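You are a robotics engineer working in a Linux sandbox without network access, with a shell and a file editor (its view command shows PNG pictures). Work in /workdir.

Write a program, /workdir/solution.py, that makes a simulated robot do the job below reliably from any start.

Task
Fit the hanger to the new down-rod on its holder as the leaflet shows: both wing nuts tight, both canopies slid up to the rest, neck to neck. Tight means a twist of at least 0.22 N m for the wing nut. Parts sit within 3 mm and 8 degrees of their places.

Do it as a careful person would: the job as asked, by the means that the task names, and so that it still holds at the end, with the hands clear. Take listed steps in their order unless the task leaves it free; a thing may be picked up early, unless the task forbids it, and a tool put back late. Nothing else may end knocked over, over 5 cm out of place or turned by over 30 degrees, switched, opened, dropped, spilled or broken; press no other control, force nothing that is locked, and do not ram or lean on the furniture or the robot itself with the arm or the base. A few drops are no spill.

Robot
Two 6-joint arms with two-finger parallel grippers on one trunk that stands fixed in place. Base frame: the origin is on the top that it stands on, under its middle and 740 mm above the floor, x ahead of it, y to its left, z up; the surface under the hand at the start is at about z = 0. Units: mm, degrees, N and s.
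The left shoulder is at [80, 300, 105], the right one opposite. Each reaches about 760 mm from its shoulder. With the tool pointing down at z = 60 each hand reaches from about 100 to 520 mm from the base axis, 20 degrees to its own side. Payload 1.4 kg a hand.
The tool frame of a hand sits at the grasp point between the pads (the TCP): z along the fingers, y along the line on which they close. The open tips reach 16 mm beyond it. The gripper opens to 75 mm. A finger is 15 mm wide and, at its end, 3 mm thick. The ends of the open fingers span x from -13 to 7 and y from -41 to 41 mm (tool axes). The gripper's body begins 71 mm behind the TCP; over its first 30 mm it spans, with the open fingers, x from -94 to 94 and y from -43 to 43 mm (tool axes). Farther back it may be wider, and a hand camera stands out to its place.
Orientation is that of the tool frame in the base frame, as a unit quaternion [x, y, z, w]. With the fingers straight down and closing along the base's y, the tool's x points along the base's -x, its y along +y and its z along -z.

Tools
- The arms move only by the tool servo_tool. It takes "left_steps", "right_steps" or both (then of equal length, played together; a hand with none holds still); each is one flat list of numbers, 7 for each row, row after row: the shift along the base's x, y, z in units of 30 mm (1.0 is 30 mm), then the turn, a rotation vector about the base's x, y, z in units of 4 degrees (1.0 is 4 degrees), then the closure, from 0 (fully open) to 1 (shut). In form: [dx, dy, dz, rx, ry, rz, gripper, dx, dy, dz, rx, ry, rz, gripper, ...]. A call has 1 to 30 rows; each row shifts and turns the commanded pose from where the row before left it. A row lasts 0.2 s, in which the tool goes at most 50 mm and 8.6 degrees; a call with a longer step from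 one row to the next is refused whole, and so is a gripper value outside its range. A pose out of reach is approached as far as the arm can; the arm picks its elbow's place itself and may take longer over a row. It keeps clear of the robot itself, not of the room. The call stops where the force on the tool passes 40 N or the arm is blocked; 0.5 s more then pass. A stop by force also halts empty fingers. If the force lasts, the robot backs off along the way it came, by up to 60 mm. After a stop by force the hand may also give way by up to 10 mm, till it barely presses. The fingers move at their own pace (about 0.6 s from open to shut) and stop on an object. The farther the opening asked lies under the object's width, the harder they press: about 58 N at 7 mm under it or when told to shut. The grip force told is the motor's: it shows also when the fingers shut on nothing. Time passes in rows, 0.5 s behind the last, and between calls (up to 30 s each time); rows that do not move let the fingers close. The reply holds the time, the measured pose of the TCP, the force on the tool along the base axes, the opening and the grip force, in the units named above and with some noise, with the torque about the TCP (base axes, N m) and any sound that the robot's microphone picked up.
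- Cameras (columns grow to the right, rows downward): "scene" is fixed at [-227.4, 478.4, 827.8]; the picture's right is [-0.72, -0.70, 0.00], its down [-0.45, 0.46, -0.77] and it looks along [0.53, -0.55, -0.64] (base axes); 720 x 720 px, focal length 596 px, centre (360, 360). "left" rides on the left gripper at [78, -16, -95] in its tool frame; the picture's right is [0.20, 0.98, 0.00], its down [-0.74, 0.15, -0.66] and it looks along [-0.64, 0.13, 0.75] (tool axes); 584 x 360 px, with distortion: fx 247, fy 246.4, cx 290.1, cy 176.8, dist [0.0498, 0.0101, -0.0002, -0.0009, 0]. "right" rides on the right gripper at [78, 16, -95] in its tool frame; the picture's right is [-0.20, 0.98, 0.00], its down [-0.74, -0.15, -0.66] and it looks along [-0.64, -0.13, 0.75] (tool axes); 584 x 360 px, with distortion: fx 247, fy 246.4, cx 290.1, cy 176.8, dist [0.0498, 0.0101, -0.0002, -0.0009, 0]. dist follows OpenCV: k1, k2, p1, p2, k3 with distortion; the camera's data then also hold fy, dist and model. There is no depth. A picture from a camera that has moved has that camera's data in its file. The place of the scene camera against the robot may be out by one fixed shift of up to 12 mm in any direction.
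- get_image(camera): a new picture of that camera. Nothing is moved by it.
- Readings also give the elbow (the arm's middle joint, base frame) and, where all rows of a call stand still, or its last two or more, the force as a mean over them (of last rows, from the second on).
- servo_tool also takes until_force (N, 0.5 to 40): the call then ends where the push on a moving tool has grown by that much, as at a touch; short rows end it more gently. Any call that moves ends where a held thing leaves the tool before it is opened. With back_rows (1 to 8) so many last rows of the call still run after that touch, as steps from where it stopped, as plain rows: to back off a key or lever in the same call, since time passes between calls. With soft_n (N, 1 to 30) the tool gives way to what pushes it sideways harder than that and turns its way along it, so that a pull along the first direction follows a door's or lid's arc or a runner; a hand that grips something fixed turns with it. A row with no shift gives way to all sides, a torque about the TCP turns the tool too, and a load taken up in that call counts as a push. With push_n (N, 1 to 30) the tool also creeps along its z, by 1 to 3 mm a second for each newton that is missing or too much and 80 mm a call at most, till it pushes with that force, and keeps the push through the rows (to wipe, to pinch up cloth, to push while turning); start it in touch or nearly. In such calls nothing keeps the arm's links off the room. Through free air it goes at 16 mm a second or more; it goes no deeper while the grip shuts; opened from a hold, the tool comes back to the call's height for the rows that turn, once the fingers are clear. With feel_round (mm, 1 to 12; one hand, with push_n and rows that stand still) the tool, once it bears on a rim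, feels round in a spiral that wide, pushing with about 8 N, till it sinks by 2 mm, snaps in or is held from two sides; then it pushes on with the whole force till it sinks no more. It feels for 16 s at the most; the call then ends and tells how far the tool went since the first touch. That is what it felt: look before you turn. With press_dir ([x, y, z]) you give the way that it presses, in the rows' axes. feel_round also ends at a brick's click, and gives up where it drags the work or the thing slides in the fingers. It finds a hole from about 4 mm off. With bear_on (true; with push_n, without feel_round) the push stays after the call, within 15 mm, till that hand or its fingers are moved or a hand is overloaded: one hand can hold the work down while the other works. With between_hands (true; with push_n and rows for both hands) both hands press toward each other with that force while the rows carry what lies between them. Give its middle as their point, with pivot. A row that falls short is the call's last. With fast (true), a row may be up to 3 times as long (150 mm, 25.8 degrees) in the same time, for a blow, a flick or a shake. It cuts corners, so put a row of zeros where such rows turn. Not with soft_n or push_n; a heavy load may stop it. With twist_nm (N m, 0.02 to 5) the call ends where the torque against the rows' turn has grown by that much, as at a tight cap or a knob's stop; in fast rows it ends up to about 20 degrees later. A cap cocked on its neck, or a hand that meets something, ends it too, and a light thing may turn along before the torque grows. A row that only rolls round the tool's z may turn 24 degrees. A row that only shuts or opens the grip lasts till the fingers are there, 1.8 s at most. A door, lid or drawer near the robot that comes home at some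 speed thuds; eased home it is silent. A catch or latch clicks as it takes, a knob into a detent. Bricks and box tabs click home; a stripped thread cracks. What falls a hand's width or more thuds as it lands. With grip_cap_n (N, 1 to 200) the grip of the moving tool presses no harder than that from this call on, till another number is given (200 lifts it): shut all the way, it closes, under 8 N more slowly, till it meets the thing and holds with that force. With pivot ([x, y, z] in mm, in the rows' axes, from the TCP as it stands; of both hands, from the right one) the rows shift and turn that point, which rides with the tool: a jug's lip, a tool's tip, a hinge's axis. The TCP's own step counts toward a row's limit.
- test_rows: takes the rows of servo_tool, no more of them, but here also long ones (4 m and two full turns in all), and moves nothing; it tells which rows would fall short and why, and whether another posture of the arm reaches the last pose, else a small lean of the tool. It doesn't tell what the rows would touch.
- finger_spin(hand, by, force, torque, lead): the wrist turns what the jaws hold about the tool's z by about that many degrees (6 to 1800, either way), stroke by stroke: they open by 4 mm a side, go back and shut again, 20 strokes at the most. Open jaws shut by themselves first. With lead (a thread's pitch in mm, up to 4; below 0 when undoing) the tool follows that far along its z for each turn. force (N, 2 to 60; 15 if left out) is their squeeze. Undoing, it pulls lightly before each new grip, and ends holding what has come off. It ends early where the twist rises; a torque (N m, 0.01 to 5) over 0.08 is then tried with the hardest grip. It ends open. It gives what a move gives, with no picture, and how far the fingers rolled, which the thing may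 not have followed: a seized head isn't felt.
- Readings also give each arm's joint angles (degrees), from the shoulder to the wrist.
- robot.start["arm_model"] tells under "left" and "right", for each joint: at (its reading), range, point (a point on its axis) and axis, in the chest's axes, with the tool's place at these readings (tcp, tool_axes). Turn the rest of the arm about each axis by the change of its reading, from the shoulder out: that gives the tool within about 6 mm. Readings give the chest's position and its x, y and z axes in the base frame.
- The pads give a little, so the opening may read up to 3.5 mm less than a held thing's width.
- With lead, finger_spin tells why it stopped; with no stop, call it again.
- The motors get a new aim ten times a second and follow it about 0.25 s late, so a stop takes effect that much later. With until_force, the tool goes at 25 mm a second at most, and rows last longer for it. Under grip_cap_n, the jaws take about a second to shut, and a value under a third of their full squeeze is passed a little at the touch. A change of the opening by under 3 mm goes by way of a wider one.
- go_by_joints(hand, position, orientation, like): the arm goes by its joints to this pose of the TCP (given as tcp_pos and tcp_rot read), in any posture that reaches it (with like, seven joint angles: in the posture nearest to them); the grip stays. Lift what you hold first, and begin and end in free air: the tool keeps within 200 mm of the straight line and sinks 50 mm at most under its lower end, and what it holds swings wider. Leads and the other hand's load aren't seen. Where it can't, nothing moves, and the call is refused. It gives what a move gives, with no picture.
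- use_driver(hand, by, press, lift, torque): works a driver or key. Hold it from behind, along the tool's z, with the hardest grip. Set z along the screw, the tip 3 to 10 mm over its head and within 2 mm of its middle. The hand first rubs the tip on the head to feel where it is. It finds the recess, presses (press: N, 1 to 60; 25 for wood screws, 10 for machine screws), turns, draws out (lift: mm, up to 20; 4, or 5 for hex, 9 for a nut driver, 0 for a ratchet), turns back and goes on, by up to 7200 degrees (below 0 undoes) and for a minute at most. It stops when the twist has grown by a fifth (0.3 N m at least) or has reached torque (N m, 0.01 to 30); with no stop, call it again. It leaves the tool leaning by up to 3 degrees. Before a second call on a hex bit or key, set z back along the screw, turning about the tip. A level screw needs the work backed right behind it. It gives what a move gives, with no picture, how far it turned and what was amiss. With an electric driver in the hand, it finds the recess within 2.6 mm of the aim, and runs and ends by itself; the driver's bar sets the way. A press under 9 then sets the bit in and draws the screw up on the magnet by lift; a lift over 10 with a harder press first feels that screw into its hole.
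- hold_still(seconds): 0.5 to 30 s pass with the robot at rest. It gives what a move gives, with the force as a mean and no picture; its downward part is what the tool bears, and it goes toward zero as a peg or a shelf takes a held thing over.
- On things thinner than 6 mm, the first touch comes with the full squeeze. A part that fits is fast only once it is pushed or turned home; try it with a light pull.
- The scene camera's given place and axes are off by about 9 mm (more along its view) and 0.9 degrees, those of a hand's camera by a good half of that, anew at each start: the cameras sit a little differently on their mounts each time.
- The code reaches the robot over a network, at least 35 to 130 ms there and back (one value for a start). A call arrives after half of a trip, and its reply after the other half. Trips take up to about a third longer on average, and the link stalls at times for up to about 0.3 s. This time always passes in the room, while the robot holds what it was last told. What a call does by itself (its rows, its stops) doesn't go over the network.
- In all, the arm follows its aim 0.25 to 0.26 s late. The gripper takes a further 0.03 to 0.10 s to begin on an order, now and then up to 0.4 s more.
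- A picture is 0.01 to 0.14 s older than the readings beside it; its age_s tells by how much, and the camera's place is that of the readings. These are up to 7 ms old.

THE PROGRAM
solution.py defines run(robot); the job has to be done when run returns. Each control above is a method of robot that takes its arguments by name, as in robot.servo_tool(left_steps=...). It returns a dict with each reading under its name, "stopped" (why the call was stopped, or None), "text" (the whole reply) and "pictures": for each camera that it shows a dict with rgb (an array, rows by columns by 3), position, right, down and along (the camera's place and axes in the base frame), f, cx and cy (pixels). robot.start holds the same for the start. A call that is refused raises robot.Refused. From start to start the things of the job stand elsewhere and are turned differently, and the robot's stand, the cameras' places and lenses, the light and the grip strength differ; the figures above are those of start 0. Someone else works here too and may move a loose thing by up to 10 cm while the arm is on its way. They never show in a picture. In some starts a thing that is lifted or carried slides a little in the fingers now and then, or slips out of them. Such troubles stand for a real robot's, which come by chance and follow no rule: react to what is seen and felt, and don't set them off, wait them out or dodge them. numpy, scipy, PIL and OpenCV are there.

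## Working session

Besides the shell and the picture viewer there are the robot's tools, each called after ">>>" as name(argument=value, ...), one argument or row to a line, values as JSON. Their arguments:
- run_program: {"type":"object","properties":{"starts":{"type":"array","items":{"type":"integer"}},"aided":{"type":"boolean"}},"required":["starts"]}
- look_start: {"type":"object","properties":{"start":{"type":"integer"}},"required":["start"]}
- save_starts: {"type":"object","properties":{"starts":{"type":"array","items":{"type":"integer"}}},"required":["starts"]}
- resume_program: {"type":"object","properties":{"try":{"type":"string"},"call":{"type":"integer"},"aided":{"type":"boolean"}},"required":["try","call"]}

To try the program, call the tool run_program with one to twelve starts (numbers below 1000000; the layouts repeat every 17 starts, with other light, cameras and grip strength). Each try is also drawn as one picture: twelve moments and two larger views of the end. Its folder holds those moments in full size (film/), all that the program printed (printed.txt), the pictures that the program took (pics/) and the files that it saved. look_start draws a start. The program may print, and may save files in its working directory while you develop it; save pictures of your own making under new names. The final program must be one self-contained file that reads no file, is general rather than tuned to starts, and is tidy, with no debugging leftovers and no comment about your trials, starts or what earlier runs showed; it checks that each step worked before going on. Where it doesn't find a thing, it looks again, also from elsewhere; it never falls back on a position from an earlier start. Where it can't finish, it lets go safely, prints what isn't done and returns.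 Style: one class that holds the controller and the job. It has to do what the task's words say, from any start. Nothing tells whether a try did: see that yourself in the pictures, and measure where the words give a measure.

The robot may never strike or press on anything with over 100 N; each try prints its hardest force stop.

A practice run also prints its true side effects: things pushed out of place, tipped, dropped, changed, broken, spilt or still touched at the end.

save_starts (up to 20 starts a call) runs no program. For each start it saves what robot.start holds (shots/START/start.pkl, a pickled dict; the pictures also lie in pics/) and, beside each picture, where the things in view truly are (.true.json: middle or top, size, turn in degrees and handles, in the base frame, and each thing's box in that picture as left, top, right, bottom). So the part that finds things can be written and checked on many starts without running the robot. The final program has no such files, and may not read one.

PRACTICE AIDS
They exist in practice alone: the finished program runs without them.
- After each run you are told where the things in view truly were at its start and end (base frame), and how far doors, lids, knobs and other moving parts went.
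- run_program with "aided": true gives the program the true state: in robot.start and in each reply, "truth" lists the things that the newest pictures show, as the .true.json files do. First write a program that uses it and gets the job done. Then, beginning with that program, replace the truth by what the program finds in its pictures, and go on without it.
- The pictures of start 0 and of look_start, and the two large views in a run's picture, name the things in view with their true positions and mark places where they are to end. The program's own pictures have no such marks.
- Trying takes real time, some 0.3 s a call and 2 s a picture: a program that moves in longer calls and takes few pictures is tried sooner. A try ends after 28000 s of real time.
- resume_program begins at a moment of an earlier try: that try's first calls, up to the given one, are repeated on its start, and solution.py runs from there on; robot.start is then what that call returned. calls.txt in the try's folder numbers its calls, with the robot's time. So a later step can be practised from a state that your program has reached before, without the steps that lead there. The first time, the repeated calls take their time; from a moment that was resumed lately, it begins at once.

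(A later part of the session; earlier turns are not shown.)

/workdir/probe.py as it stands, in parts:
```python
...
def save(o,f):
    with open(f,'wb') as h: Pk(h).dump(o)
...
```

```bash
cd /workdir; python - <<'E'
from PIL import Image
import glob
fs=sorted(glob.glob('runs/028_start1205/pics/0[3-6]*_left.png'))+['runs/028_start1205/pics/002_left.png']
W,H=584,360
im=Image.new('RGB',(W*3,H*4))
for i,f in enumerate(fs[:12]):
    im.paste(Image.open(f),((i%3)*W,(i//3)*H))
im.save('tmp/a.png')
E
sed -n '1,200p' src/e_job.py
```

```text
# --------------------------------------------------------------------------
# The controller and the job
# --------------------------------------------------------------------------

DEAD_BAND = np.array([0.07, 0.23, 0.16, 0.42, 0.38, 0.45])
LEAST_STEP = np.array([0.02, 0.02, 0.025, 0.04, 0.05, 0.12])
STIFFNESS = np.radians([80, 80, 80, 10, 10, 10])
BASE_PLAY = 0.12
WRIST_PLAY = np.array([0, 0, 0, 0.2, 0.2, 0])
# An arm's errors: joint offsets, give under gravity, passing slack, and its foot's shift and tilt.
OFFSETS, GIVE, SLACK, FOOT = slice(0, 6), slice(6, 12), slice(12, 18), slice(18, 23)
USUAL_ERRORS = np.r_[np.zeros(6), 0, 0.035, 0.07, 0.15, 0.2, 0, np.zeros(8), -1, 0, -0.6]
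ERROR_SIZES = np.r_[1.6, 1.6, 1.8, 2.8, 2.6, 2.8, 0.001, 0.015, 0.05, 0.12, 0.15, 0.1,
                    0.11, 0.07, 0.08, 0.09, 0.09, 0.12, 9, 3, 2, 0.3, 0.4]
STAND_SIZES = np.array([18.0, 18.0, 1.0])
WATCHED = slice(-6, None)
VIEW_NOISE = spread_of(0.2, 0.2, 0.2, 0.07, 0.07, 0.07)
GRIP_DOUBT = spread_of(0.6, 0.3, 0.6, 0.8, 1.5, 1.5)
WOBBLE = spread_of(1.5, 2, 1.5, 5, 4, 5)
SLIDE = spread_of(2.5, 0.3, 2.5, 1.5, 7, 1.5)
BOLT_PLAY = np.c_[spread_of(0.25, 0.25, 0.1, 0, 0, 1), [0.3, 0, 0, 0, 0.8, 0], [0, -0.3, 0, 0.8, 0, 0]]
ROD_PLAY = np.c_[spread_of(0.3, 0.4, 0.3, 0.05, 1, 0.01), [0.8, 0, 0, 0, 0, 0.34]]
PARKED = np.array([70.0, -25, 105, 70, 0, 0])
ELBOW_RESERVE = np.array([0, 0, 8, 0, 0, 0])
TIGHT = 0.4
MOST_STROKES = 55
SHOVE = 32.0
UNSEEN = block(-380, 200, -740, 360, 0, 48)
UNDER_SHELF = block(88, 275, -349, 35, 0, 60)
WORKROOM = block(-45, 45, -420, 30, 0, 130)
OVER_WORK = block(-55, 55, -430, 40, 35, 140)
HOLDER_ROOM = block(-30, 30, -230, 30, 38, 130)
ROD_ROOM = block(-42, 42, -425, REST_END, 0, 100)
SPOTS = lattice(np.arange(-370, 211, 20), np.arange(-710, 331, 20), [14])
# Offsets for one try after another: along and across the line of sight, and for a bolt's head about its shank.
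PECKS = np.array([[0, 0, 0], [0, 0, 0], [1, 0, 0], [-1, 0, 0], [0, 0.9, 10], [0, -0.9, -10], [0, 0, 20], [2, 0, 0],
                  [-2, 0, 0], [1, 1, -20], [-1, -1, 10], [1, -1, -10], [-1, 1, 30], [0, 0, 0]])


def is_on_holder(thing):
    return not (thing.hanging or thing.plan) and distances(HOLDER_ROOM, thing.frame[None, :3, 3])[0, 0] < 0


def roll_of(rod_frame):
    return np.degrees(np.arctan2(rod_frame[2, 1], rod_frame[2, 2]))


def has_rolled(thing):
    return thing.kind is ROD and abs(wrap(roll_of(thing.frame), 180)) > 10


def is_pierced(rod_frame):
    """Whether the inner bolt sticks out of the rod's hole, so that the hole cannot be seen."""
    return distances(moved(ROD.solids, rod_frame), np.array([[0, -PITCH, BOLT_TOP - 19]])).min() < 1


def way_left(canopy, target):
    return (target.frames[0] - canopy.frame)[1, 3]


def is_home(canopy, target, tolerance=2.2):
    """Whether a canopy is at its stop. Each push aims past it, so the look of a gap then counts for less."""
    return way_left(canopy, target) < min(tolerance + 0.35 * canopy.pushes, 5)


class Trouble(Exception):
    """A step did not work as meant."""


class Missing(Trouble):
    """A part is not where it was last seen."""

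    def __init__(self, thing):
        super().__init__(f"the {thing.kind.name} is not where it should be")
        self.thing = thing


# A fit or a plan that finds no answer is tried anew like any other step.
SETBACKS = (Trouble, ValueError, LookupError, ArithmeticError)


class HangerFitter:
    """All poses are kept in the bench's frame; only readings and aims are in the robot's base frame."""

    def __init__(self, robot):
        self.robot = robot
        self.errors = np.r_[np.zeros(3), USUAL_ERRORS, USUAL_ERRORS, np.zeros(6)]
        self.sizes = np.r_[STAND_SIZES, ERROR_SIZES, ERROR_SIZES, np.zeros(6)]
        self.watched = None
        self.doubt = np.diag(self.sizes ** 2)
        self.arms = {}
        for k, hand in enumerate(HANDS):
            reading = self.reading_in(robot.start, hand)
            self.arms[hand] = Record(
                name=hand, index=3 + len(ERROR_SIZES) * k + np.arange(len(ERROR_SIZES)), aim=reading, closure=0.0,
                joints=joints_for(ROOTS[hand], reading), play=0.0, expected=reading, trimming=0.3, stops=0,
                load=None, parked=PARKED * [1 - 2 * k, 1, 1, 1, 1, 1],
                mount=inverse(reading) @ camera_of(robot.start["pictures"][hand]), blur=0.0,
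                lens=lens_of(robot.start["pictures"][hand]))
        self.note(robot.start)
        self.things, self.fitted, self.chance = [], [None] * len(STEPS), np.random.default_rng(0)
        self.searching, self.last_seen, self.misses, self.upset, self.setbacks = True, None, [], False, 0

    @property
    def bolts(self):
        return self.fitted[:2]

    @property
    def rod(self):
        return self.fitted[4]

    def is_fitted(self, thing):
        return any(thing is other for other in self.fitted)

    # ---- where the arms truly are ----

    @staticmethod
    def reading_in(reply, hand):
        return pose(reply[hand + "_tcp_pos"], Rotation.from_quat(reply[hand + "_tcp_rot"]).as_matrix())

    def note(self, reply):
        self.reply = reply
        for hand, arm in self.arms.items():
            self.note_pose(arm, self.reading_in(reply, hand))
            arm.width = reply[hand + "_gripper_width"]
            arm.force = np.array(reply[hand + "_contact_force"])

    def note_pose(self, arm, reading):
        """Take a new reading; what was known of the joints' slack fades as they move."""
        joints = joints_for(ROOTS[arm.name], reading)
        keep = np.ones(len(self.errors))
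        keep[arm.index[SLACK]] = np.exp(-np.abs(joints - arm.joints).max() / 25 - np.abs(joints - arm.joints) / 8)
        self.errors *= keep
        self.doubt = self.doubt * np.outer(keep, keep) + np.diag((1 - keep ** 2) * self.sizes ** 2)
        arm.play = np.clip(arm.play + joints[0] - arm.joints[0], -BASE_PLAY, BASE_PLAY)
        arm.joints, arm.reading = joints, reading

    def root(self, arm, errors=None):
        errors = self.errors if errors is None else errors
        foot = errors[arm.index[FOOT]]
        stand = pose((*errors[:2], 0), turn(Z, errors[2]))
        return stand @ ROOTS[arm.name] @ pose(foot[:3], turn([*foot[3:], 0]))

    def joint_errors(self, arm, joints, errors=None):
        own = (self.errors if errors is None else errors)[arm.index]
        torques = gravity_torques(joints)
        return own[OFFSETS] + own[GIVE] * torques + own[SLACK] + WRIST_PLAY * np.tanh(torques / 0.15)

    def posture(self, arm, errors=None):
        return arm.joints + self.joint_errors(arm, arm.joints, errors) - arm.play * np.eye(6)[0]

    def tool(self, arm, errors=None):
        return tool_at(self.root(arm, errors), self.posture(arm, errors))

    def picture(self, arm):
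        rgb = self.robot.get_image(camera=arm.name)["pictures"][arm.name]["rgb"]
        view = Record(rgb=sharpened(rgb, arm.blur), plain=rgb, lens=arm.lens, camera=arm.mount, fields={},
                      width=arm.width, arm=arm)
        view.hidden = gripper_mask(view, np.eye(4), arm.width)
        return view

    def find_mount(self, arm, views):
        """Where the camera sits on the gripper and how it blurs, from the fingers in views at several openings."""
        def rim(line):
            return (line.materials[:, 0] != line.materials[:, 1]) & (line.points[:, 2] > -45)

        def tips(view):
            line = outline(view, finger_mesh(view.width), np.eye(4))
            return subset(line, rim(line) & (line.points[:, 2] > -25))

        shifts, scores = lattice(*[np.arange(-15, 15.1, 1.5)] * 3), 0
        for view in views:
            view.camera = arm.mount
            line = tips(view)
            scores = scores + edge_scores(view, line.points - shifts[:, None], line.normals, 3).sum(1)
        centre = pose(arm.mount[:3, 3])
        found = fit(views, [placed(finger_mesh(view.width), inverse(centre)) for view in views], centre,
                    spread_of(4, 4, 4, 0.3, 0.3, 0.3), (5, 3, 2, 2), keep=lambda line: rim(
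                        Record(materials=line.materials, points=apply(centre, line.points))),
                    errors=np.r_[-shifts[scores.argmax()] / 4, 0, 0, 0])
        arm.mount = centre @ inverse(found.frame) @ arm.mount
        for view in views:
            view.camera = arm.mount
        arm.blur = np.median(np.concatenate([[0.5], *[blurs_along(view, tips(view)) for view in views]]))
        self.say("mount", arm.name, found.share, arm.blur, arm.mount[:3, 3])  #dev

    def camera_slopes(self, arm, point):
        """How a point that rides with the camera moves and turns with each of the errors."""
        tool, slopes = self.tool(arm), np.zeros((6, len(self.errors)))
        rider = inverse(tool) @ pose(point)
        for k in (0, 1, 2, *arm.index):
            errors = self.errors.copy()
            errors[k] += 0.01
            slopes[:, k] = difference(self.tool(arm, errors) @ rider, tool @ rider) / 0.01
        return slopes

    def unsureness(self, arm):
        """How far the tool may be from where it is thought to be."""
        slopes = self.camera_slopes(arm, self.tool(arm)[:3, 3])[:3]
        return min(1.5 * np.sqrt(np.linalg.eigvalsh(slopes @ self.doubt @ slopes.T)[-1]), 35.0)
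```

View /workdir/tmp/a.png

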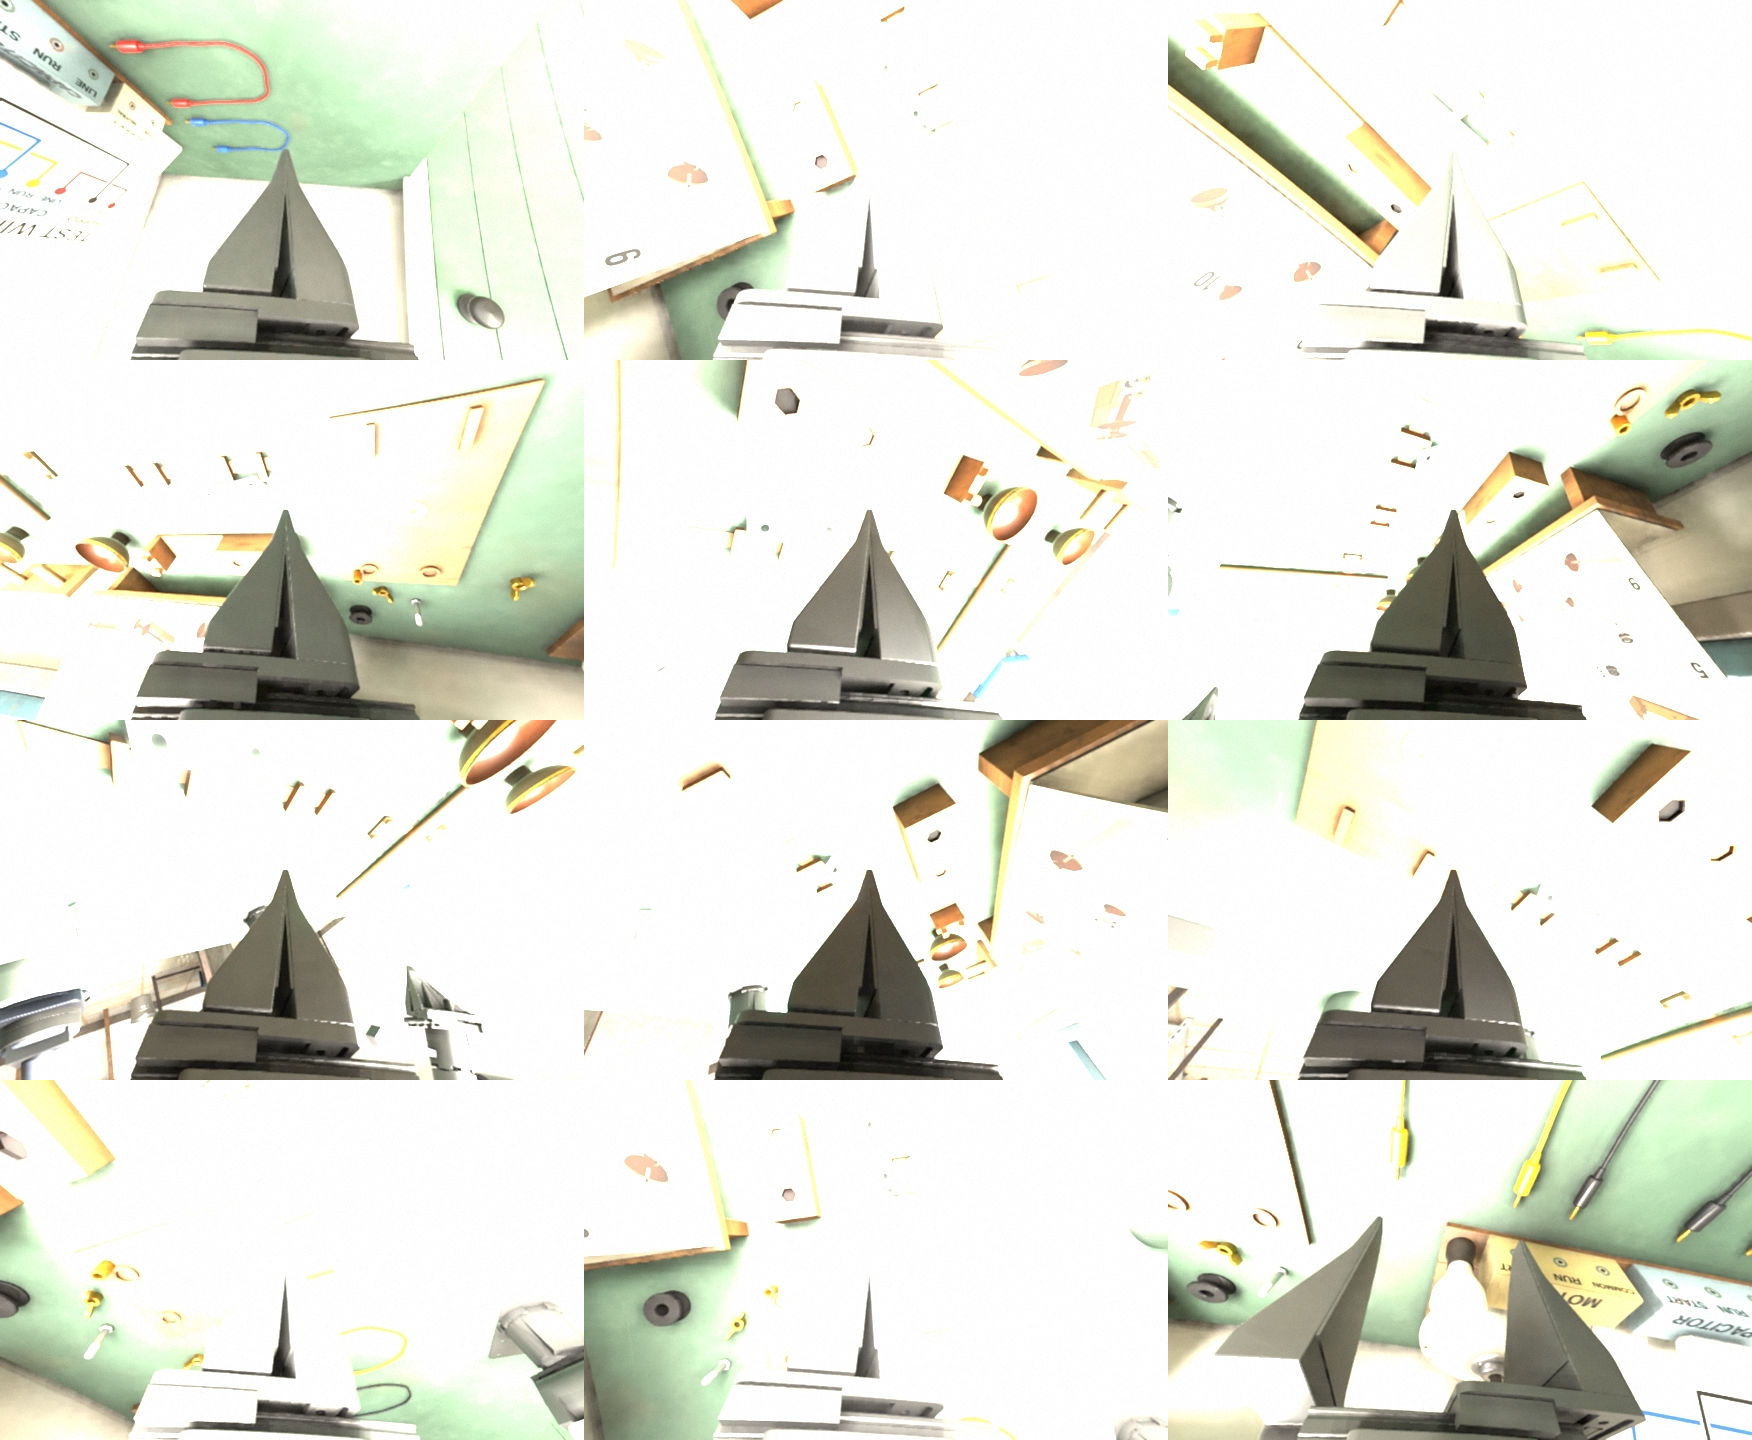

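```bash
cd /workdir; python - <<'E'
from PIL import Image
import glob
fs=sorted(glob.glob('runs/028_start1205/pics/0[12]*_right.png'))[-4:]
W,H=584,360
im=Image.new('RGB',(W*2+720,720))
for i,f in enumerate(fs[:4]):
    im.paste(Image.open(f),((i%2)*W,(i//2)*H))
im.paste(Image.open('runs/028_start1205/pics/014_scene.png'),(2*W,0))
im.save('tmp/a.png')
import numpy as np
for d in sorted(glob.glob('runs/028_*')):
    out=[]
    for h in ('left','right'):
        fs=sorted(glob.glob(d+'/pics/*_%s.png'%h))[5:]
        s=[(np.asarray(Image.open(f)).min(2)>=245).mean() for f in fs[::max(1,len(fs)//20)]]
        out.append('%s n=%d med %.2f max %.2f'%(h,len(fs),np.median(s),max(s)))
    print(d,*out)
E
ls shots | wc -l; ls shots | tr '\n' ' '
```

```text
runs/028_start1190 left n=98 med 0.01 max 0.03 right n=158 med 0.00 max 0.00
runs/028_start1191 left n=182 med 0.00 max 0.01 right n=28 med 0.00 max 0.00
runs/028_start1192 left n=34 med 0.00 max 0.05 right n=234 med 0.00 max 0.02
runs/028_start1193 left n=193 med 0.00 max 0.03 right n=84 med 0.00 max 0.06
runs/028_start1194 left n=216 med 0.00 max 0.02 right n=61 med 0.00 max 0.02
runs/028_start1196 left n=177 med 0.00 max 0.03 right n=55 med 0.00 max 0.01
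runs/028_start1197 left n=16 med 0.00 max 0.03 right n=226 med 0.00 max 0.04
runs/028_start1199 left n=210 med 0.00 max 0.01 right n=48 med 0.00 max 0.01
runs/028_start1203 left n=171 med 0.00 max 0.01 right n=42 med 0.00 max 0.01
runs/028_start1204 left n=220 med 0.00 max 0.01 right n=73 med 0.00 max 0.00
runs/028_start1205 left n=11 med 0.73 max 0.85 right n=4 med 0.00 max 0.00
runs/028_start1206 left n=171 med 0.01 max 0.05 right n=63 med 0.00 max 0.00
17
0 1 10 11 12 13 14 15 16 2 3 4 5 6 7 8 9 
```

View /workdir/tmp/a.png

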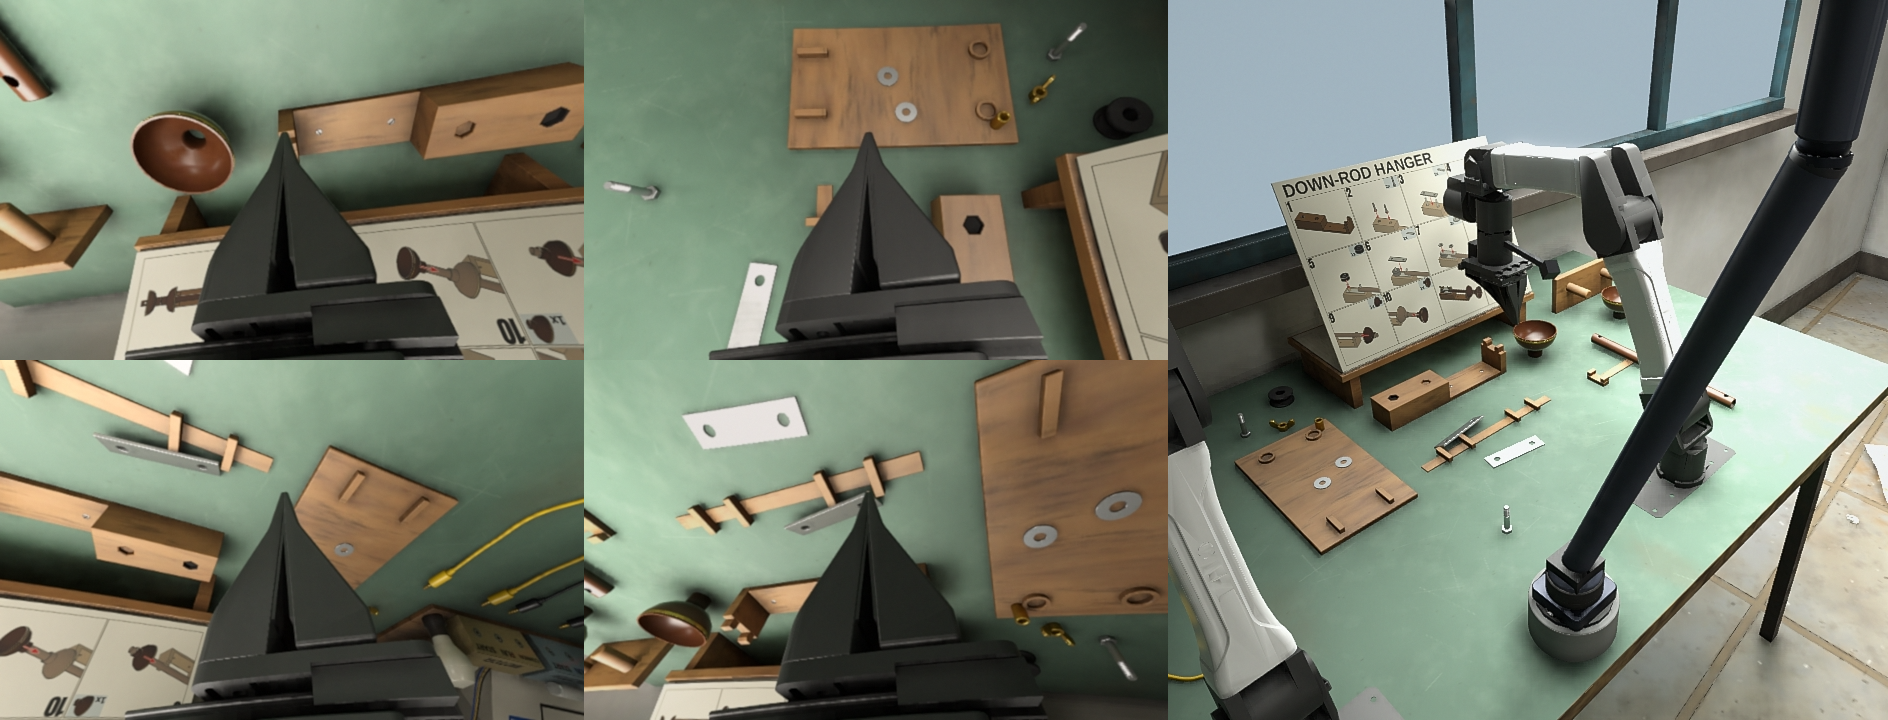

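```bash
cd /workdir; sed -n '200,620p' src/e_job.py
```

```text
        return min(1.5 * np.sqrt(np.linalg.eigvalsh(slopes @ self.doubt @ slopes.T)[-1]), 35.0)

    def absorb(self, found, slopes, spread, doubt):
        """Update the errors from a fit within the spread, whose pose depends on them by the slopes."""
        gain = doubt @ np.linalg.solve(spread, slopes).T
        self.errors = self.errors + gain @ found.errors
        self.doubt = doubt - gain @ (np.eye(6) - found.doubt) @ gain.T
        if self.watched:
            self.watched.frame = nudged(self.watched.frame, self.errors[WATCHED])
            self.watched.spread = root_of(self.doubt[WATCHED, WATCHED])
        self.errors[WATCHED] = 0

    def place_camera(self, arm, view):
        """Set the view's camera from the readings, and improve it and the arm's errors from the bench's edges."""
        camera = view.camera = self.tool(arm) @ arm.mount
        centre = pose(camera[:3, 3])
        slopes = -self.camera_slopes(arm, camera[:3, 3])
        mesh, around = placed(BENCH_MESH, inverse(centre)), self.scenery(bench=False)
        more = np.zeros(len(self.errors))
        more[arm.index] = 0.3 * ERROR_SIZES
        best = None
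        for doubt in (self.doubt, self.doubt + np.diag(more ** 2)):
            spread = root_of(slopes @ doubt @ slopes.T + VIEW_NOISE ** 2)
            found = fit_bench(view, mesh, centre, spread, around)
            needed = max(np.interp(found.loose, (1.5, 5), (0.45, 0.6)), best[0].share + 0.1 if best else 0)
            if found.share > needed and found.support > np.interp(found.loose, (1.5, 8), (20, 110)):
                best = found, slopes, spread, doubt
            if found.loose > 8 or found.share > 0.58 or found.total < 200:
                break
        view.anchored = best is not None
        view.found = best[0] if best else found  #dev
        if best:
            self.absorb(*best)
            view.camera = nudged(camera, -best[2] @ best[0].errors)
        view.tool = view.camera @ inverse(arm.mount)
        view.fields.clear()
        return view

    def scenery(self, without=(), bench=True):
        meshes = [placed(thing.kind.mesh, thing.frame) for thing in self.things
                  if not any(thing is skipped for skipped in without)] + [BENCH_MESH] * bench
        return joined(*meshes) if meshes else None

    def look(self, arm):
        view = self.picture(arm)
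        self.carry_along(arm, self.tool(arm))
        self.place_camera(arm, view)
        self.carry_along(arm, view.tool)
        return view

    @staticmethod
    def carry_along(arm, tool):
        if arm.load:
            arm.load.thing.frame = tool @ arm.load.grip

    def calibrate(self):
        """Find the cameras' true mounts from pictures of the fingers at several openings."""
        views = {hand: [] for hand in HANDS}
        for closure in (0.0, 0.5, 0.8, 1.0):
            rows = [0.0] * 6 + [closure]
            self.note(self.robot.servo_tool(left_steps=rows * 3, right_steps=rows * 3))
            for hand, arm in self.arms.items():
                arm.closure = closure
                views[hand].append(self.picture(arm))
                views[hand][-1].hidden = None
        for hand, arm in self.arms.items():
            self.find_mount(arm, views[hand])

    # ---- moving ----

    def send(self, arm, aims, still=0, **options):
        """Play a row for each aim, then rows that stand still. False where the robot stopped short."""
        rows, last = [], arm.aim
        for aim in aims:
            step = difference(aim, last)
            count = int(max(np.linalg.norm(step[:3]) / 48, np.linalg.norm(step[3:]) / 8.4)) + 1
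            rows += [np.r_[step[:3] / 30 / count, step[3:] / 4 / count, arm.closure]] * count
            last = aim
        rows += [np.r_[np.zeros(6), arm.closure]] * still
        for first in range(0, len(rows), 30):
            steps = {arm.name + "_steps": np.concatenate(rows[first:first + 30]).tolist()}
            try:
                self.note(self.robot.servo_tool(**steps, **options))
            except self.robot.Refused as refusal:
                arm.aim, arm.trimming = arm.reading, 0.6
                raise Trouble(f"a move was refused: {refusal}") from refusal
            if self.reply["stopped"] or "out of reach" in self.reply["text"]:
                arm.aim, arm.trimming = arm.reading, 0.6
                return False
        arm.aim = last
        return True

    def follow(self, arm, postures, still=0, **options):
        """Go through true postures, each joint's aim leading by what friction and the load's weight hold it back."""
        wanted = postures - self.joint_errors(arm, postures)
        wanted = postures - self.joint_errors(arm, wanted)
        if joint_margin(wanted[-1], ELBOW_RESERVE) < min(joint_margin(arm.joints, ELBOW_RESERVE), 0) - 2.5:
            raise Trouble("a place is out of reach")
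        aims, last, play, way = [], arm.joints - arm.play * np.eye(6)[0], arm.play, np.zeros(6)
        for joints in wanted:
            moving = np.abs(joints - last) > LEAST_STEP
            way, last = np.where(moving, np.sign(joints - last), way), np.where(moving, joints, last)
            play = way[0] * BASE_PLAY if way[0] else play
            aims.append(joints + way * DEAD_BAND + play * np.eye(6)[0])
        if arm.load:
            aims -= gravity_torques(postures, [(6, arm.load.thing.kind.mass, arm.load.grip[:3, 3])]) / STIFFNESS
        arm.expected = tool_at(ROOTS[arm.name], wanted[-1] + play * np.eye(6)[0])
        arm.way = way  #dev
        aims = np.clip(aims, JOINT_LOW + 0.5 - ELBOW_RESERVE, JOINT_HIGH - 0.5)
        return self.send(arm, tool_at(ROOTS[arm.name], aims), still, **options)

    def trim(self, arm):
        """At rest in free air: rows are relative, so take a share of the miss as an error in the aim kept track of."""
        miss = difference(arm.reading, arm.expected)
        arm.aim = nudged(arm.aim, arm.trimming * np.clip(miss, -4, 4))
        arm.trimming = max(arm.trimming / (1 + arm.trimming), 0.18)

    def other(self, arm):
        return self.arms[HANDS[arm.name == "left"]]

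    def stand(self):
        return pose((*self.errors[:2], 0), turn(Z, self.errors[2]))

    def obstacles(self, arm, without=(), planning=False):
        """All that this arm must keep off; when planning, the other arm counts as parked."""
        other = self.other(arm)
        loads = [held.load.thing for held in self.arms.values() if held.load]
        things = [moved(thing.kind.solids, thing.frame) for thing in self.things
                  if not any(thing is skipped for skipped in (*without, *loads))]
        links = link_frames(self.root(other), other.parked if planning else self.posture(other))
        return np.concatenate([BENCH_SOLIDS, moved(ROBOT_SOLIDS, self.stand()), arm_solids(links), *things]
                              + [UNSEEN] * (self.searching and not loads))

    def balls(self, arm):
        balls = gripper_balls(arm.name, arm.width)
        if arm.load:
            own = arm.load.thing.kind.balls
            balls = np.r_[balls, np.c_[apply(arm.load.grip, own[:, :3]), own[:, 3]]]
        return balls

    def travel(self, arm, goal):
        """Go to a tool pose through free air, the slower the nearer anything is, and come to rest there.

        An arm that was stopped on its last way takes another one.
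        """
        root, balls, solids = self.root(arm), self.balls(arm), self.obstacles(arm)
        end, opening = joints_for(root, goal), arm.width if arm.load else OPEN * (1 - arm.closure)
        if clearance(root, end, gripper_balls(arm.name, opening), self.obstacles(arm, self.things))[0] < 0:
            raise Trouble("there is no room for the hand")
        paths = list(islice(free_paths(root, self.posture(arm), end, balls, solids, 22 + self.unsureness(arm),
                                       self.joint_errors(arm, arm.joints)), 1 + 5 * arm.stops))
        if not paths:
            raise Trouble("no free way")
        path = paths[-1]
        tools = tool_at(root, path)
        lengths = np.linalg.norm(np.diff(carried(tools, balls), axis=0), axis=2).max(1)
        turns = np.linalg.norm(turn_of(tools[1:, :3, :3] @ tools[:-1, :3, :3].transpose(0, 2, 1)), axis=1)
        speeds = np.clip(8 + 1.2 * clearance(root, path, balls, solids), 10, 45)
        times = np.r_[0, np.cumsum(np.maximum(lengths / speeds[1:], turns / 7.5))]
        ramp = np.linspace(0, 1, int(times[-1]) + 4)[1:]
        ramp = np.cumsum(np.minimum(np.minimum(ramp, ramp[::-1]) * len(ramp) / 3, 1))
        postures = np.stack([np.interp(ramp / ramp[-1] * times[-1], times, column) for column in path.T], 1)
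        if not self.follow(arm, postures, 3):
            arm.stops += not arm.load
            raise Trouble("the arm was stopped on its way")
        arm.stops = 0
        self.trim(arm)

    def park(self, arm):
        if np.abs(self.posture(arm) - arm.parked).max() > 5:
            self.travel(arm, tool_at(self.root(arm), arm.parked))

    def glide(self, arm, goal, speed=6.0, still=0):
        """Go straight to a tool pose, by speed millimetres a row."""
        step = difference(goal, self.tool(arm))
        count = int(max(np.linalg.norm(step[:3]), 2 * np.linalg.norm(step[3:])) / speed) + 1
        postures = joints_for(self.root(arm), between(self.tool(arm), goal, count))
        if not self.follow(arm, postures, still):
            raise Trouble("the hand was stopped")
        self.carry_along(arm, self.tool(arm))

    def hover(self, arm, goal, speed=6.0):
        """Go straight to a tool pose in free air and come to rest there."""
        self.glide(arm, goal, speed, still=3)
        self.trim(arm)

    def back_off(self, arm, shift, speed=8.0):
        """Draw the hand away by this shift or, where the arm cannot go that way, as far in an upward one."""
        outward = unit((self.tool(arm) - self.root(arm))[:3, 3] * [1, 1, 0])
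        for way in (shift, Z, Z - outward, Z + outward):
            with suppress(Trouble):
                return self.hover(arm, shifted(self.tool(arm), np.linalg.norm(shift) * unit(way)), speed)
        raise Trouble("the hand cannot draw back")

    def set_jaws(self, arm, opening, still=2, **options):
        arm.closure = float(np.clip(1 - opening / OPEN, 0, 1))
        self.send(arm, [], still, **options)

    def shut(self, arm, force):
        for _ in range(4):
            before = arm.width
            self.set_jaws(arm, 0, still=2, grip_cap_n=force)
            if abs(arm.width - before) < 0.5 or self.reply[arm.name + "_gripper_force"] > 0.5 * min(force, 50):
                break

    # ---- choosing poses and plans ----

    def reach_costs(self, arm, tools):
        """The postures for tool poses, and a cost that grows as they near the joints' limits."""
        joints = joints_for(self.root(arm), tools)
        margin = joint_margin(joints - self.joint_errors(arm, arm.joints))
        return joints, np.where(margin > 3, np.maximum(14 - margin, 0) ** 2 / 40, np.inf)

    def pose_costs(self, arm, stages, opening, solids, spare=4.0):
        """Costs for hands that pass through stages: pairs of tool poses and the gap wanted there."""
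        balls = gripper_balls(arm.name, opening)
        stages = [(*self.reach_costs(arm, tools), gap) for tools, gap in stages]
        costs = np.max([cost for _, cost, _ in stages], 0)
        for joints, _, wanted in stages:
            left = np.flatnonzero(np.isfinite(costs))
            if len(left):
                unique, back = np.unique(joints[left].round(2), axis=0, return_inverse=True)
                gaps = clearance(self.root(arm), unique, balls, solids, spare)[back.ravel()]
                costs[left] += np.where(gaps > 1.2, 3 * np.maximum(1 - gaps / wanted, 0) ** 2, np.inf)
        return costs

    def can_reach(self, arm, tool, opening, thing, give):
        """Whether the hand could still stand at this pose around the thing, if need be higher or nearer by give."""
        nearer = unit((self.root(arm) - tool)[:3, 3] * [1, 1, 0])
        joints = joints_for(self.root(arm), all_shifted([tool] * 3, give * np.array([Z, 0 * Z, 0.7 * nearer])))
        gaps = clearance(self.root(arm), joints, gripper_balls(arm.name, opening), self.obstacles(arm, [thing]))
        return ((gaps > 0.5) & (joint_margin(joints - self.joint_errors(arm, arm.joints)) > 1)).any()

    def lookouts(self, arm, points, near, far, unlike=(), steep=50, slant=0):
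        """Batches of tool poses from which the camera sees one of the points, the handiest first.

        Those that look down at about the slant are preferred; those that look along a direction in unlike come last.
        """
        chance, count = self.chance, 4000
        points = np.atleast_2d(points)[chance.integers(len(np.atleast_2d(points)), size=count)]
        towards = unit(np.c_[chance.uniform(-1, 1, (count, 2)) * np.tan(np.radians(steep)), -np.ones(count)])
        rays = unit(np.c_[chance.uniform(-0.35, 0.35, count), chance.uniform(-0.45, -0.12, count), np.ones(count)])
        frames = []
        for ahead, other in ((towards, chance.normal(size=(count, 3))), (rays, X)):
            aside = unit(np.cross(ahead, other))
            frames.append(np.stack([aside, np.cross(ahead, aside), ahead], -1))
        cameras, ranges = np.tile(np.eye(4), (count, 1, 1)), chance.uniform(near, far, count)
        cameras[:, :3, :3] = frames[0] @ frames[1].transpose(0, 2, 1)
        cameras[:, :3, 3] = points - towards * ranges[:, None]
        tools = cameras @ inverse(arm.mount)
        joints, costs = self.reach_costs(arm, tools)
        costs += self.effort(arm, joints) + (ranges - near) / 40
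        costs += (6 + slant / 3) * np.abs(np.cos(np.radians(slant)) + towards[:, 2])
        for direction in unlike:
            costs += 8 * np.maximum(1 - np.degrees(np.arccos(np.clip(towards @ direction, -1, 1))) / 35, 0)
        order = np.argsort(costs)[:min(np.isfinite(costs).sum(), 600)]
        balls, solids, gap = self.balls(arm), self.obstacles(arm), 18 + self.unsureness(arm)
        for first in range(0, len(order), 50):
            batch = order[first:first + 50]
            sight = points[batch, None] - towards[batch, None] * np.linspace(12, near, 25)[:, None]
            free = gaps_to(BENCH_SOLIDS, sight, np.linspace(1, 10, 25)) > 0
            free &= clearance(self.root(arm), joints[batch], balls, solids) > gap
            if free.any():
                yield tools[batch[free]]

    def effort(self, arm, joints):
        return np.abs((joints - self.posture(arm)) * [1, 1, 1, 0.6, 0.6, 0.4]).max(-1) / 40

    def holds_for(self, arm, thing, frame, solids):
        """The grasps of the thing lying at this frame that the arm can make: holds in its frame, widths and costs."""
        kind = thing.kind
        tools, widths = grasps_of(kind, frame)
        costs, openings = (np.degrees(np.arccos(-tools[:, 2, 2].clip(-1, 1))) / kind.tilt) ** 2, widths + kind.slack
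        for opening in set(openings):
            own = openings == opening
            costs[own] += self.pose_costs(arm, visits(tools[own], 25 * Z), opening, solids)
        grasps = Record(holds=inverse(frame) @ tools, widths=widths, openings=openings,
                        leads=np.tile(Z, (len(tools), 1)), costs=costs)
        grasps = subset(grasps, np.isfinite(costs))
        grasps.costs += blind_costs(kind, frame, backed(frame @ grasps.holds, 25) @ arm.mount, solids)
        return grasps

    def awkward_holds_for(self, arm, thing, solids, wider, spare):
        """The same for the best few grasps in any attitude, with a wider opening and so much room to spare."""
        kind, frame = thing.kind, thing.frame
        grasps = awkward_grasps(kind, frame, self.chance, 40000 if spare > 0 else 150000)
        costs = grasps.costs + self.reach_costs(arm, grasps.tools)[1]
        grasps, costs = subset(grasps, np.isfinite(costs)), costs[np.isfinite(costs)]
        costs[carried(grasps.tools, gripper_balls(arm.name, 30)[::7])[..., 2].min(1) < -2] = np.inf
        grasps = subset(grasps, np.argsort(costs)[:min(np.isfinite(costs).sum(), 2500)])
        grasps.openings = grasps.widths + kind.slack + wider
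        for opening in set(grasps.openings):
            own = grasps.openings == opening
            stages = visits(grasps.tools[own], leads=grasps.leads[own])
            grasps.costs[own] += self.pose_costs(arm, stages, opening, solids, spare)
        grasps.costs += blind_costs(kind, frame, backed(grasps.tools, 25, grasps.leads) @ arm.mount, solids)
        best = (k for k in np.argsort(grasps.costs)[:min(np.isfinite(grasps.costs).sum(), 150)]
                if fits_between(kind, frame, grasps.tools[k], grasps.openings[k], grasps.leads[k], solids))
        grasps.holds = inverse(frame) @ grasps.tools
        return subset(grasps, np.fromiter(islice(best, 16), int))

    def sight_costs(self, arm, marks, tools):
        """How badly marks (poses, marks, 3) are steered from these tool poses: aslant, unseen or on a long lever."""
        cameras = tools @ arm.mount
        sights = marks - cameras[:, None, :3, 3]
        local = (marks - tools[:, None, :3, 3]) @ tools[:, :3, :3]
        seen = in_frame(arm.lens, to_pixels(arm.lens, sights @ cameras[:, :3, :3]), 30)
        seen &= (local[..., 0] > -50) | (np.abs(local[..., 1]) > 40)
        lever = np.maximum(np.linalg.norm(local - 12 * Z, axis=2) - 70, 0)
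        return (6 * (1 + unit(sights)[..., 2]) + 3 * ~seen + lever / 15).mean(1)

    def plan(self, arm, thing, grasps, target, solids):
        """The best of these grasps with which the arm takes the thing to the target, or None."""
        if not target.frames:
            return None
        kind, best = thing.kind, None
        symmetries = kind.symmetries if target.any_way_round else kind.symmetries[:1]
        goals = np.concatenate([frame @ symmetries for frame in target.frames])
        for width in set(grasps.widths):
            own = subset(grasps, grasps.widths == width)
            ends = (goals[:, None] @ own.holds).reshape(-1, 4, 4)
            stages = visits(ends, -target.way * (target.entry + target.approach))
            stages += [(turned(np.eye(4), turn(Z, -angle), target.marks[0]) @ stages[0][0], 6)
                       for angle in np.arange(target.sweep, 0, -30)]
            costs = self.pose_costs(arm, stages, width + kind.slack - 2, solids)
            if target.way is Y and width > 20:
                costs += np.where(np.isfinite(self.pose_costs(arm, [(ends, 2)], width, solids)), 0, 8)
            if target.care:
                costs += target.care * self.sight_costs(arm, target.marks[None], ends)
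            costs = costs.reshape(len(goals), -1) + own.costs
            goal, hold = np.unravel_index(costs.argmin(), costs.shape)
            if costs.min() < (best.cost if best else np.inf):
                best = Record(arm=arm, thing=thing, target=target, cost=costs.min(), hold=own.holds[hold], width=width,
                              opening=own.openings[hold], lead=own.leads[hold], goal=goals[goal], aside=np.zeros(3),
                              drift=np.zeros(3), twist=0.0, strokes=0, awkward=False)
        return best

    def best_plan(self, thing, grasps, targets, solids):
        """The best plan of both arms; the later targets are second choices."""
        best = None
        for rank, target in enumerate(targets):
            for hand, arm in self.arms.items():
                if len(grasps[hand].holds) and (best is None or best.cost > 1.5 * rank):
                    plan = self.plan(arm, thing, grasps[hand], target, solids[hand])
                    if plan and (best is None or plan.cost + 1.5 * rank < best.cost):
                        best, plan.cost = plan, plan.cost + 1.5 * rank
        return best

    def free_spots(self, thing):
        """Places on the mat with room around them, the roomiest and handiest first."""
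        spots = lattice(np.arange(-300, -40, 20), np.arange(-620, 380, 20), [20])
        solids = np.r_[self.obstacles(self.arms["left"], [thing], planning=True), WORKROOM]
        room = distances(solids, spots * [1, 1, 0.2]).min(0) - min(thing.kind.radius, 60)
        reach = np.min([np.abs(np.linalg.norm(spots - self.root(arm)[:3, 3], axis=1) - 370)
                        for arm in self.arms.values()], 0)
        merit = np.minimum(room, 60) - reach / 5 - np.linalg.norm(spots - thing.frame[:3, 3], axis=1) / 20
        chosen = []
        for spot in spots[np.argsort(-merit)][:(room > 12).sum()]:
            if room[(spots == spot).all(1)][0] > 12 and all(np.linalg.norm(spot - other) > 70 for other in chosen):
                chosen.append(spot)
        return np.array(chosen) * [1, 1, 0]

    def staging_plan(self, thing, grasps, targets, solids, limit):
        """A plan to lay the thing down where it can be taken anew for the targets, at a cost under the limit."""
        kind, best = thing.kind, None
        rest = kind.rests[kind is CANOPY]
        for spot in self.free_spots(thing)[:8]:
            for yaw in range(0, 1 if kind.turns > 2 and kind is not CANOPY else 360, 30):
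                frame = pose(spot, turn(Z, yaw)) @ rest
                place = on_mat(kind, [frame], solids["left"])
                if not place.frames:
                    continue
                anew = {hand: self.holds_for(arm, thing, frame, solids[hand]) for hand, arm in self.arms.items()}
                second = self.best_plan(thing, anew, targets, solids)
                if second and second.cost < min(limit, best.cost if best else np.inf):
                    first = self.best_plan(thing, grasps, [place], solids)
                    if first and first.cost < max(limit, 9):
                        first.cost = 0.4 * first.cost + second.cost
                        best = cheapest([best, first])
            if best and best.cost < kind.fuss:
                break
        return best

    def righting_plan(self, rod, grasps, solids):
        """A plan to lift a rod that has rolled and to set it down with its holes as near upright as the hand can."""
        roll, yaw = roll_of(rod.frame), heading(rod.frame[:3, 0])
        here = [pose(rod.frame[:3, 3] * [1, 1, 0], turn(Z, yaw))]
        elsewhere = [pose(spot, turn(Z, yaw + more)) for spot in self.free_spots(rod)[:3] for more in range(0, 360, 30)]
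        for part in np.sign(wrap(roll, 180)) * np.arange(min(abs(wrap(roll, 180)), 38), 7, -4):
            rest = ROD.rests[0] @ pose(rotation=turn(X, roll - part))
            targets = [on_mat(ROD, [place @ rest for place in places], solids["left"], False)
                       for places in (here, elsewhere)]
            plan = self.best_plan(rod, grasps, targets, solids)
            if plan and plan.cost < 5:
                return plan
        return None

    def rescue_plan(self, thing, grasps, solids):
        """A plan to bring the thing to a roomy spot, turned towards lying flat as far as the hand can."""
        kind, axes, best = thing.kind, thing.frame[:3, :3], None
        up = np.sign(axes[2, 2]) * Z if kind.flips else Z
        righting = turn_of(turn_onto(axes[:, 2], up)) * all(kind is not other for other in (CANOPY, ROD, BOLT))
        spots = self.free_spots(thing)[:3]
        for left in np.arange(0, np.linalg.norm(righting) + 5, 10) if len(spots) else ():
            leaning = turn(righting, 1 - left / max(np.linalg.norm(righting), 1)) @ axes
            rest = pose((0, 0, 1.5 - (kind.corners @ leaning[2]).min()), leaning)
            frames = [pose(spot, turn(Z, yaw)) @ rest for spot in spots for yaw in range(0, 360, 20)]
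            plan = self.best_plan(thing, grasps, [on_mat(kind, frames, solids["left"], False)], solids)
            if plan and (best is None or plan.cost + left / 5 < best.cost):
                best, plan.cost, plan.awkward = plan, plan.cost + left / 5, True
        return best

    def shove_plan(self, thing, solids):
        """A plan to push the thing a short way over the mat, to where it lies flat and can be grasped."""
        kind, plans, downhill = thing.kind, [], thing.frame[:3, 2] * thing.frame[2, 2]
        for way in ring(circle(1, 12), 0) @ turn(Z, heading(thing.frame[:3, 0])).T:
            shifts = np.linspace(0, SHOVE + 5, 6)[:, None] * way
            if not slides_freely(apply(thing.frame, kind.surface), shifts, solids["left"]):
                continue
            goal = nearest_rest(kind, shifted(thing.frame, SHOVE * way))
            cost = min(np.min(self.holds_for(arm, thing, goal, solids[hand]).costs, initial=np.inf)
```

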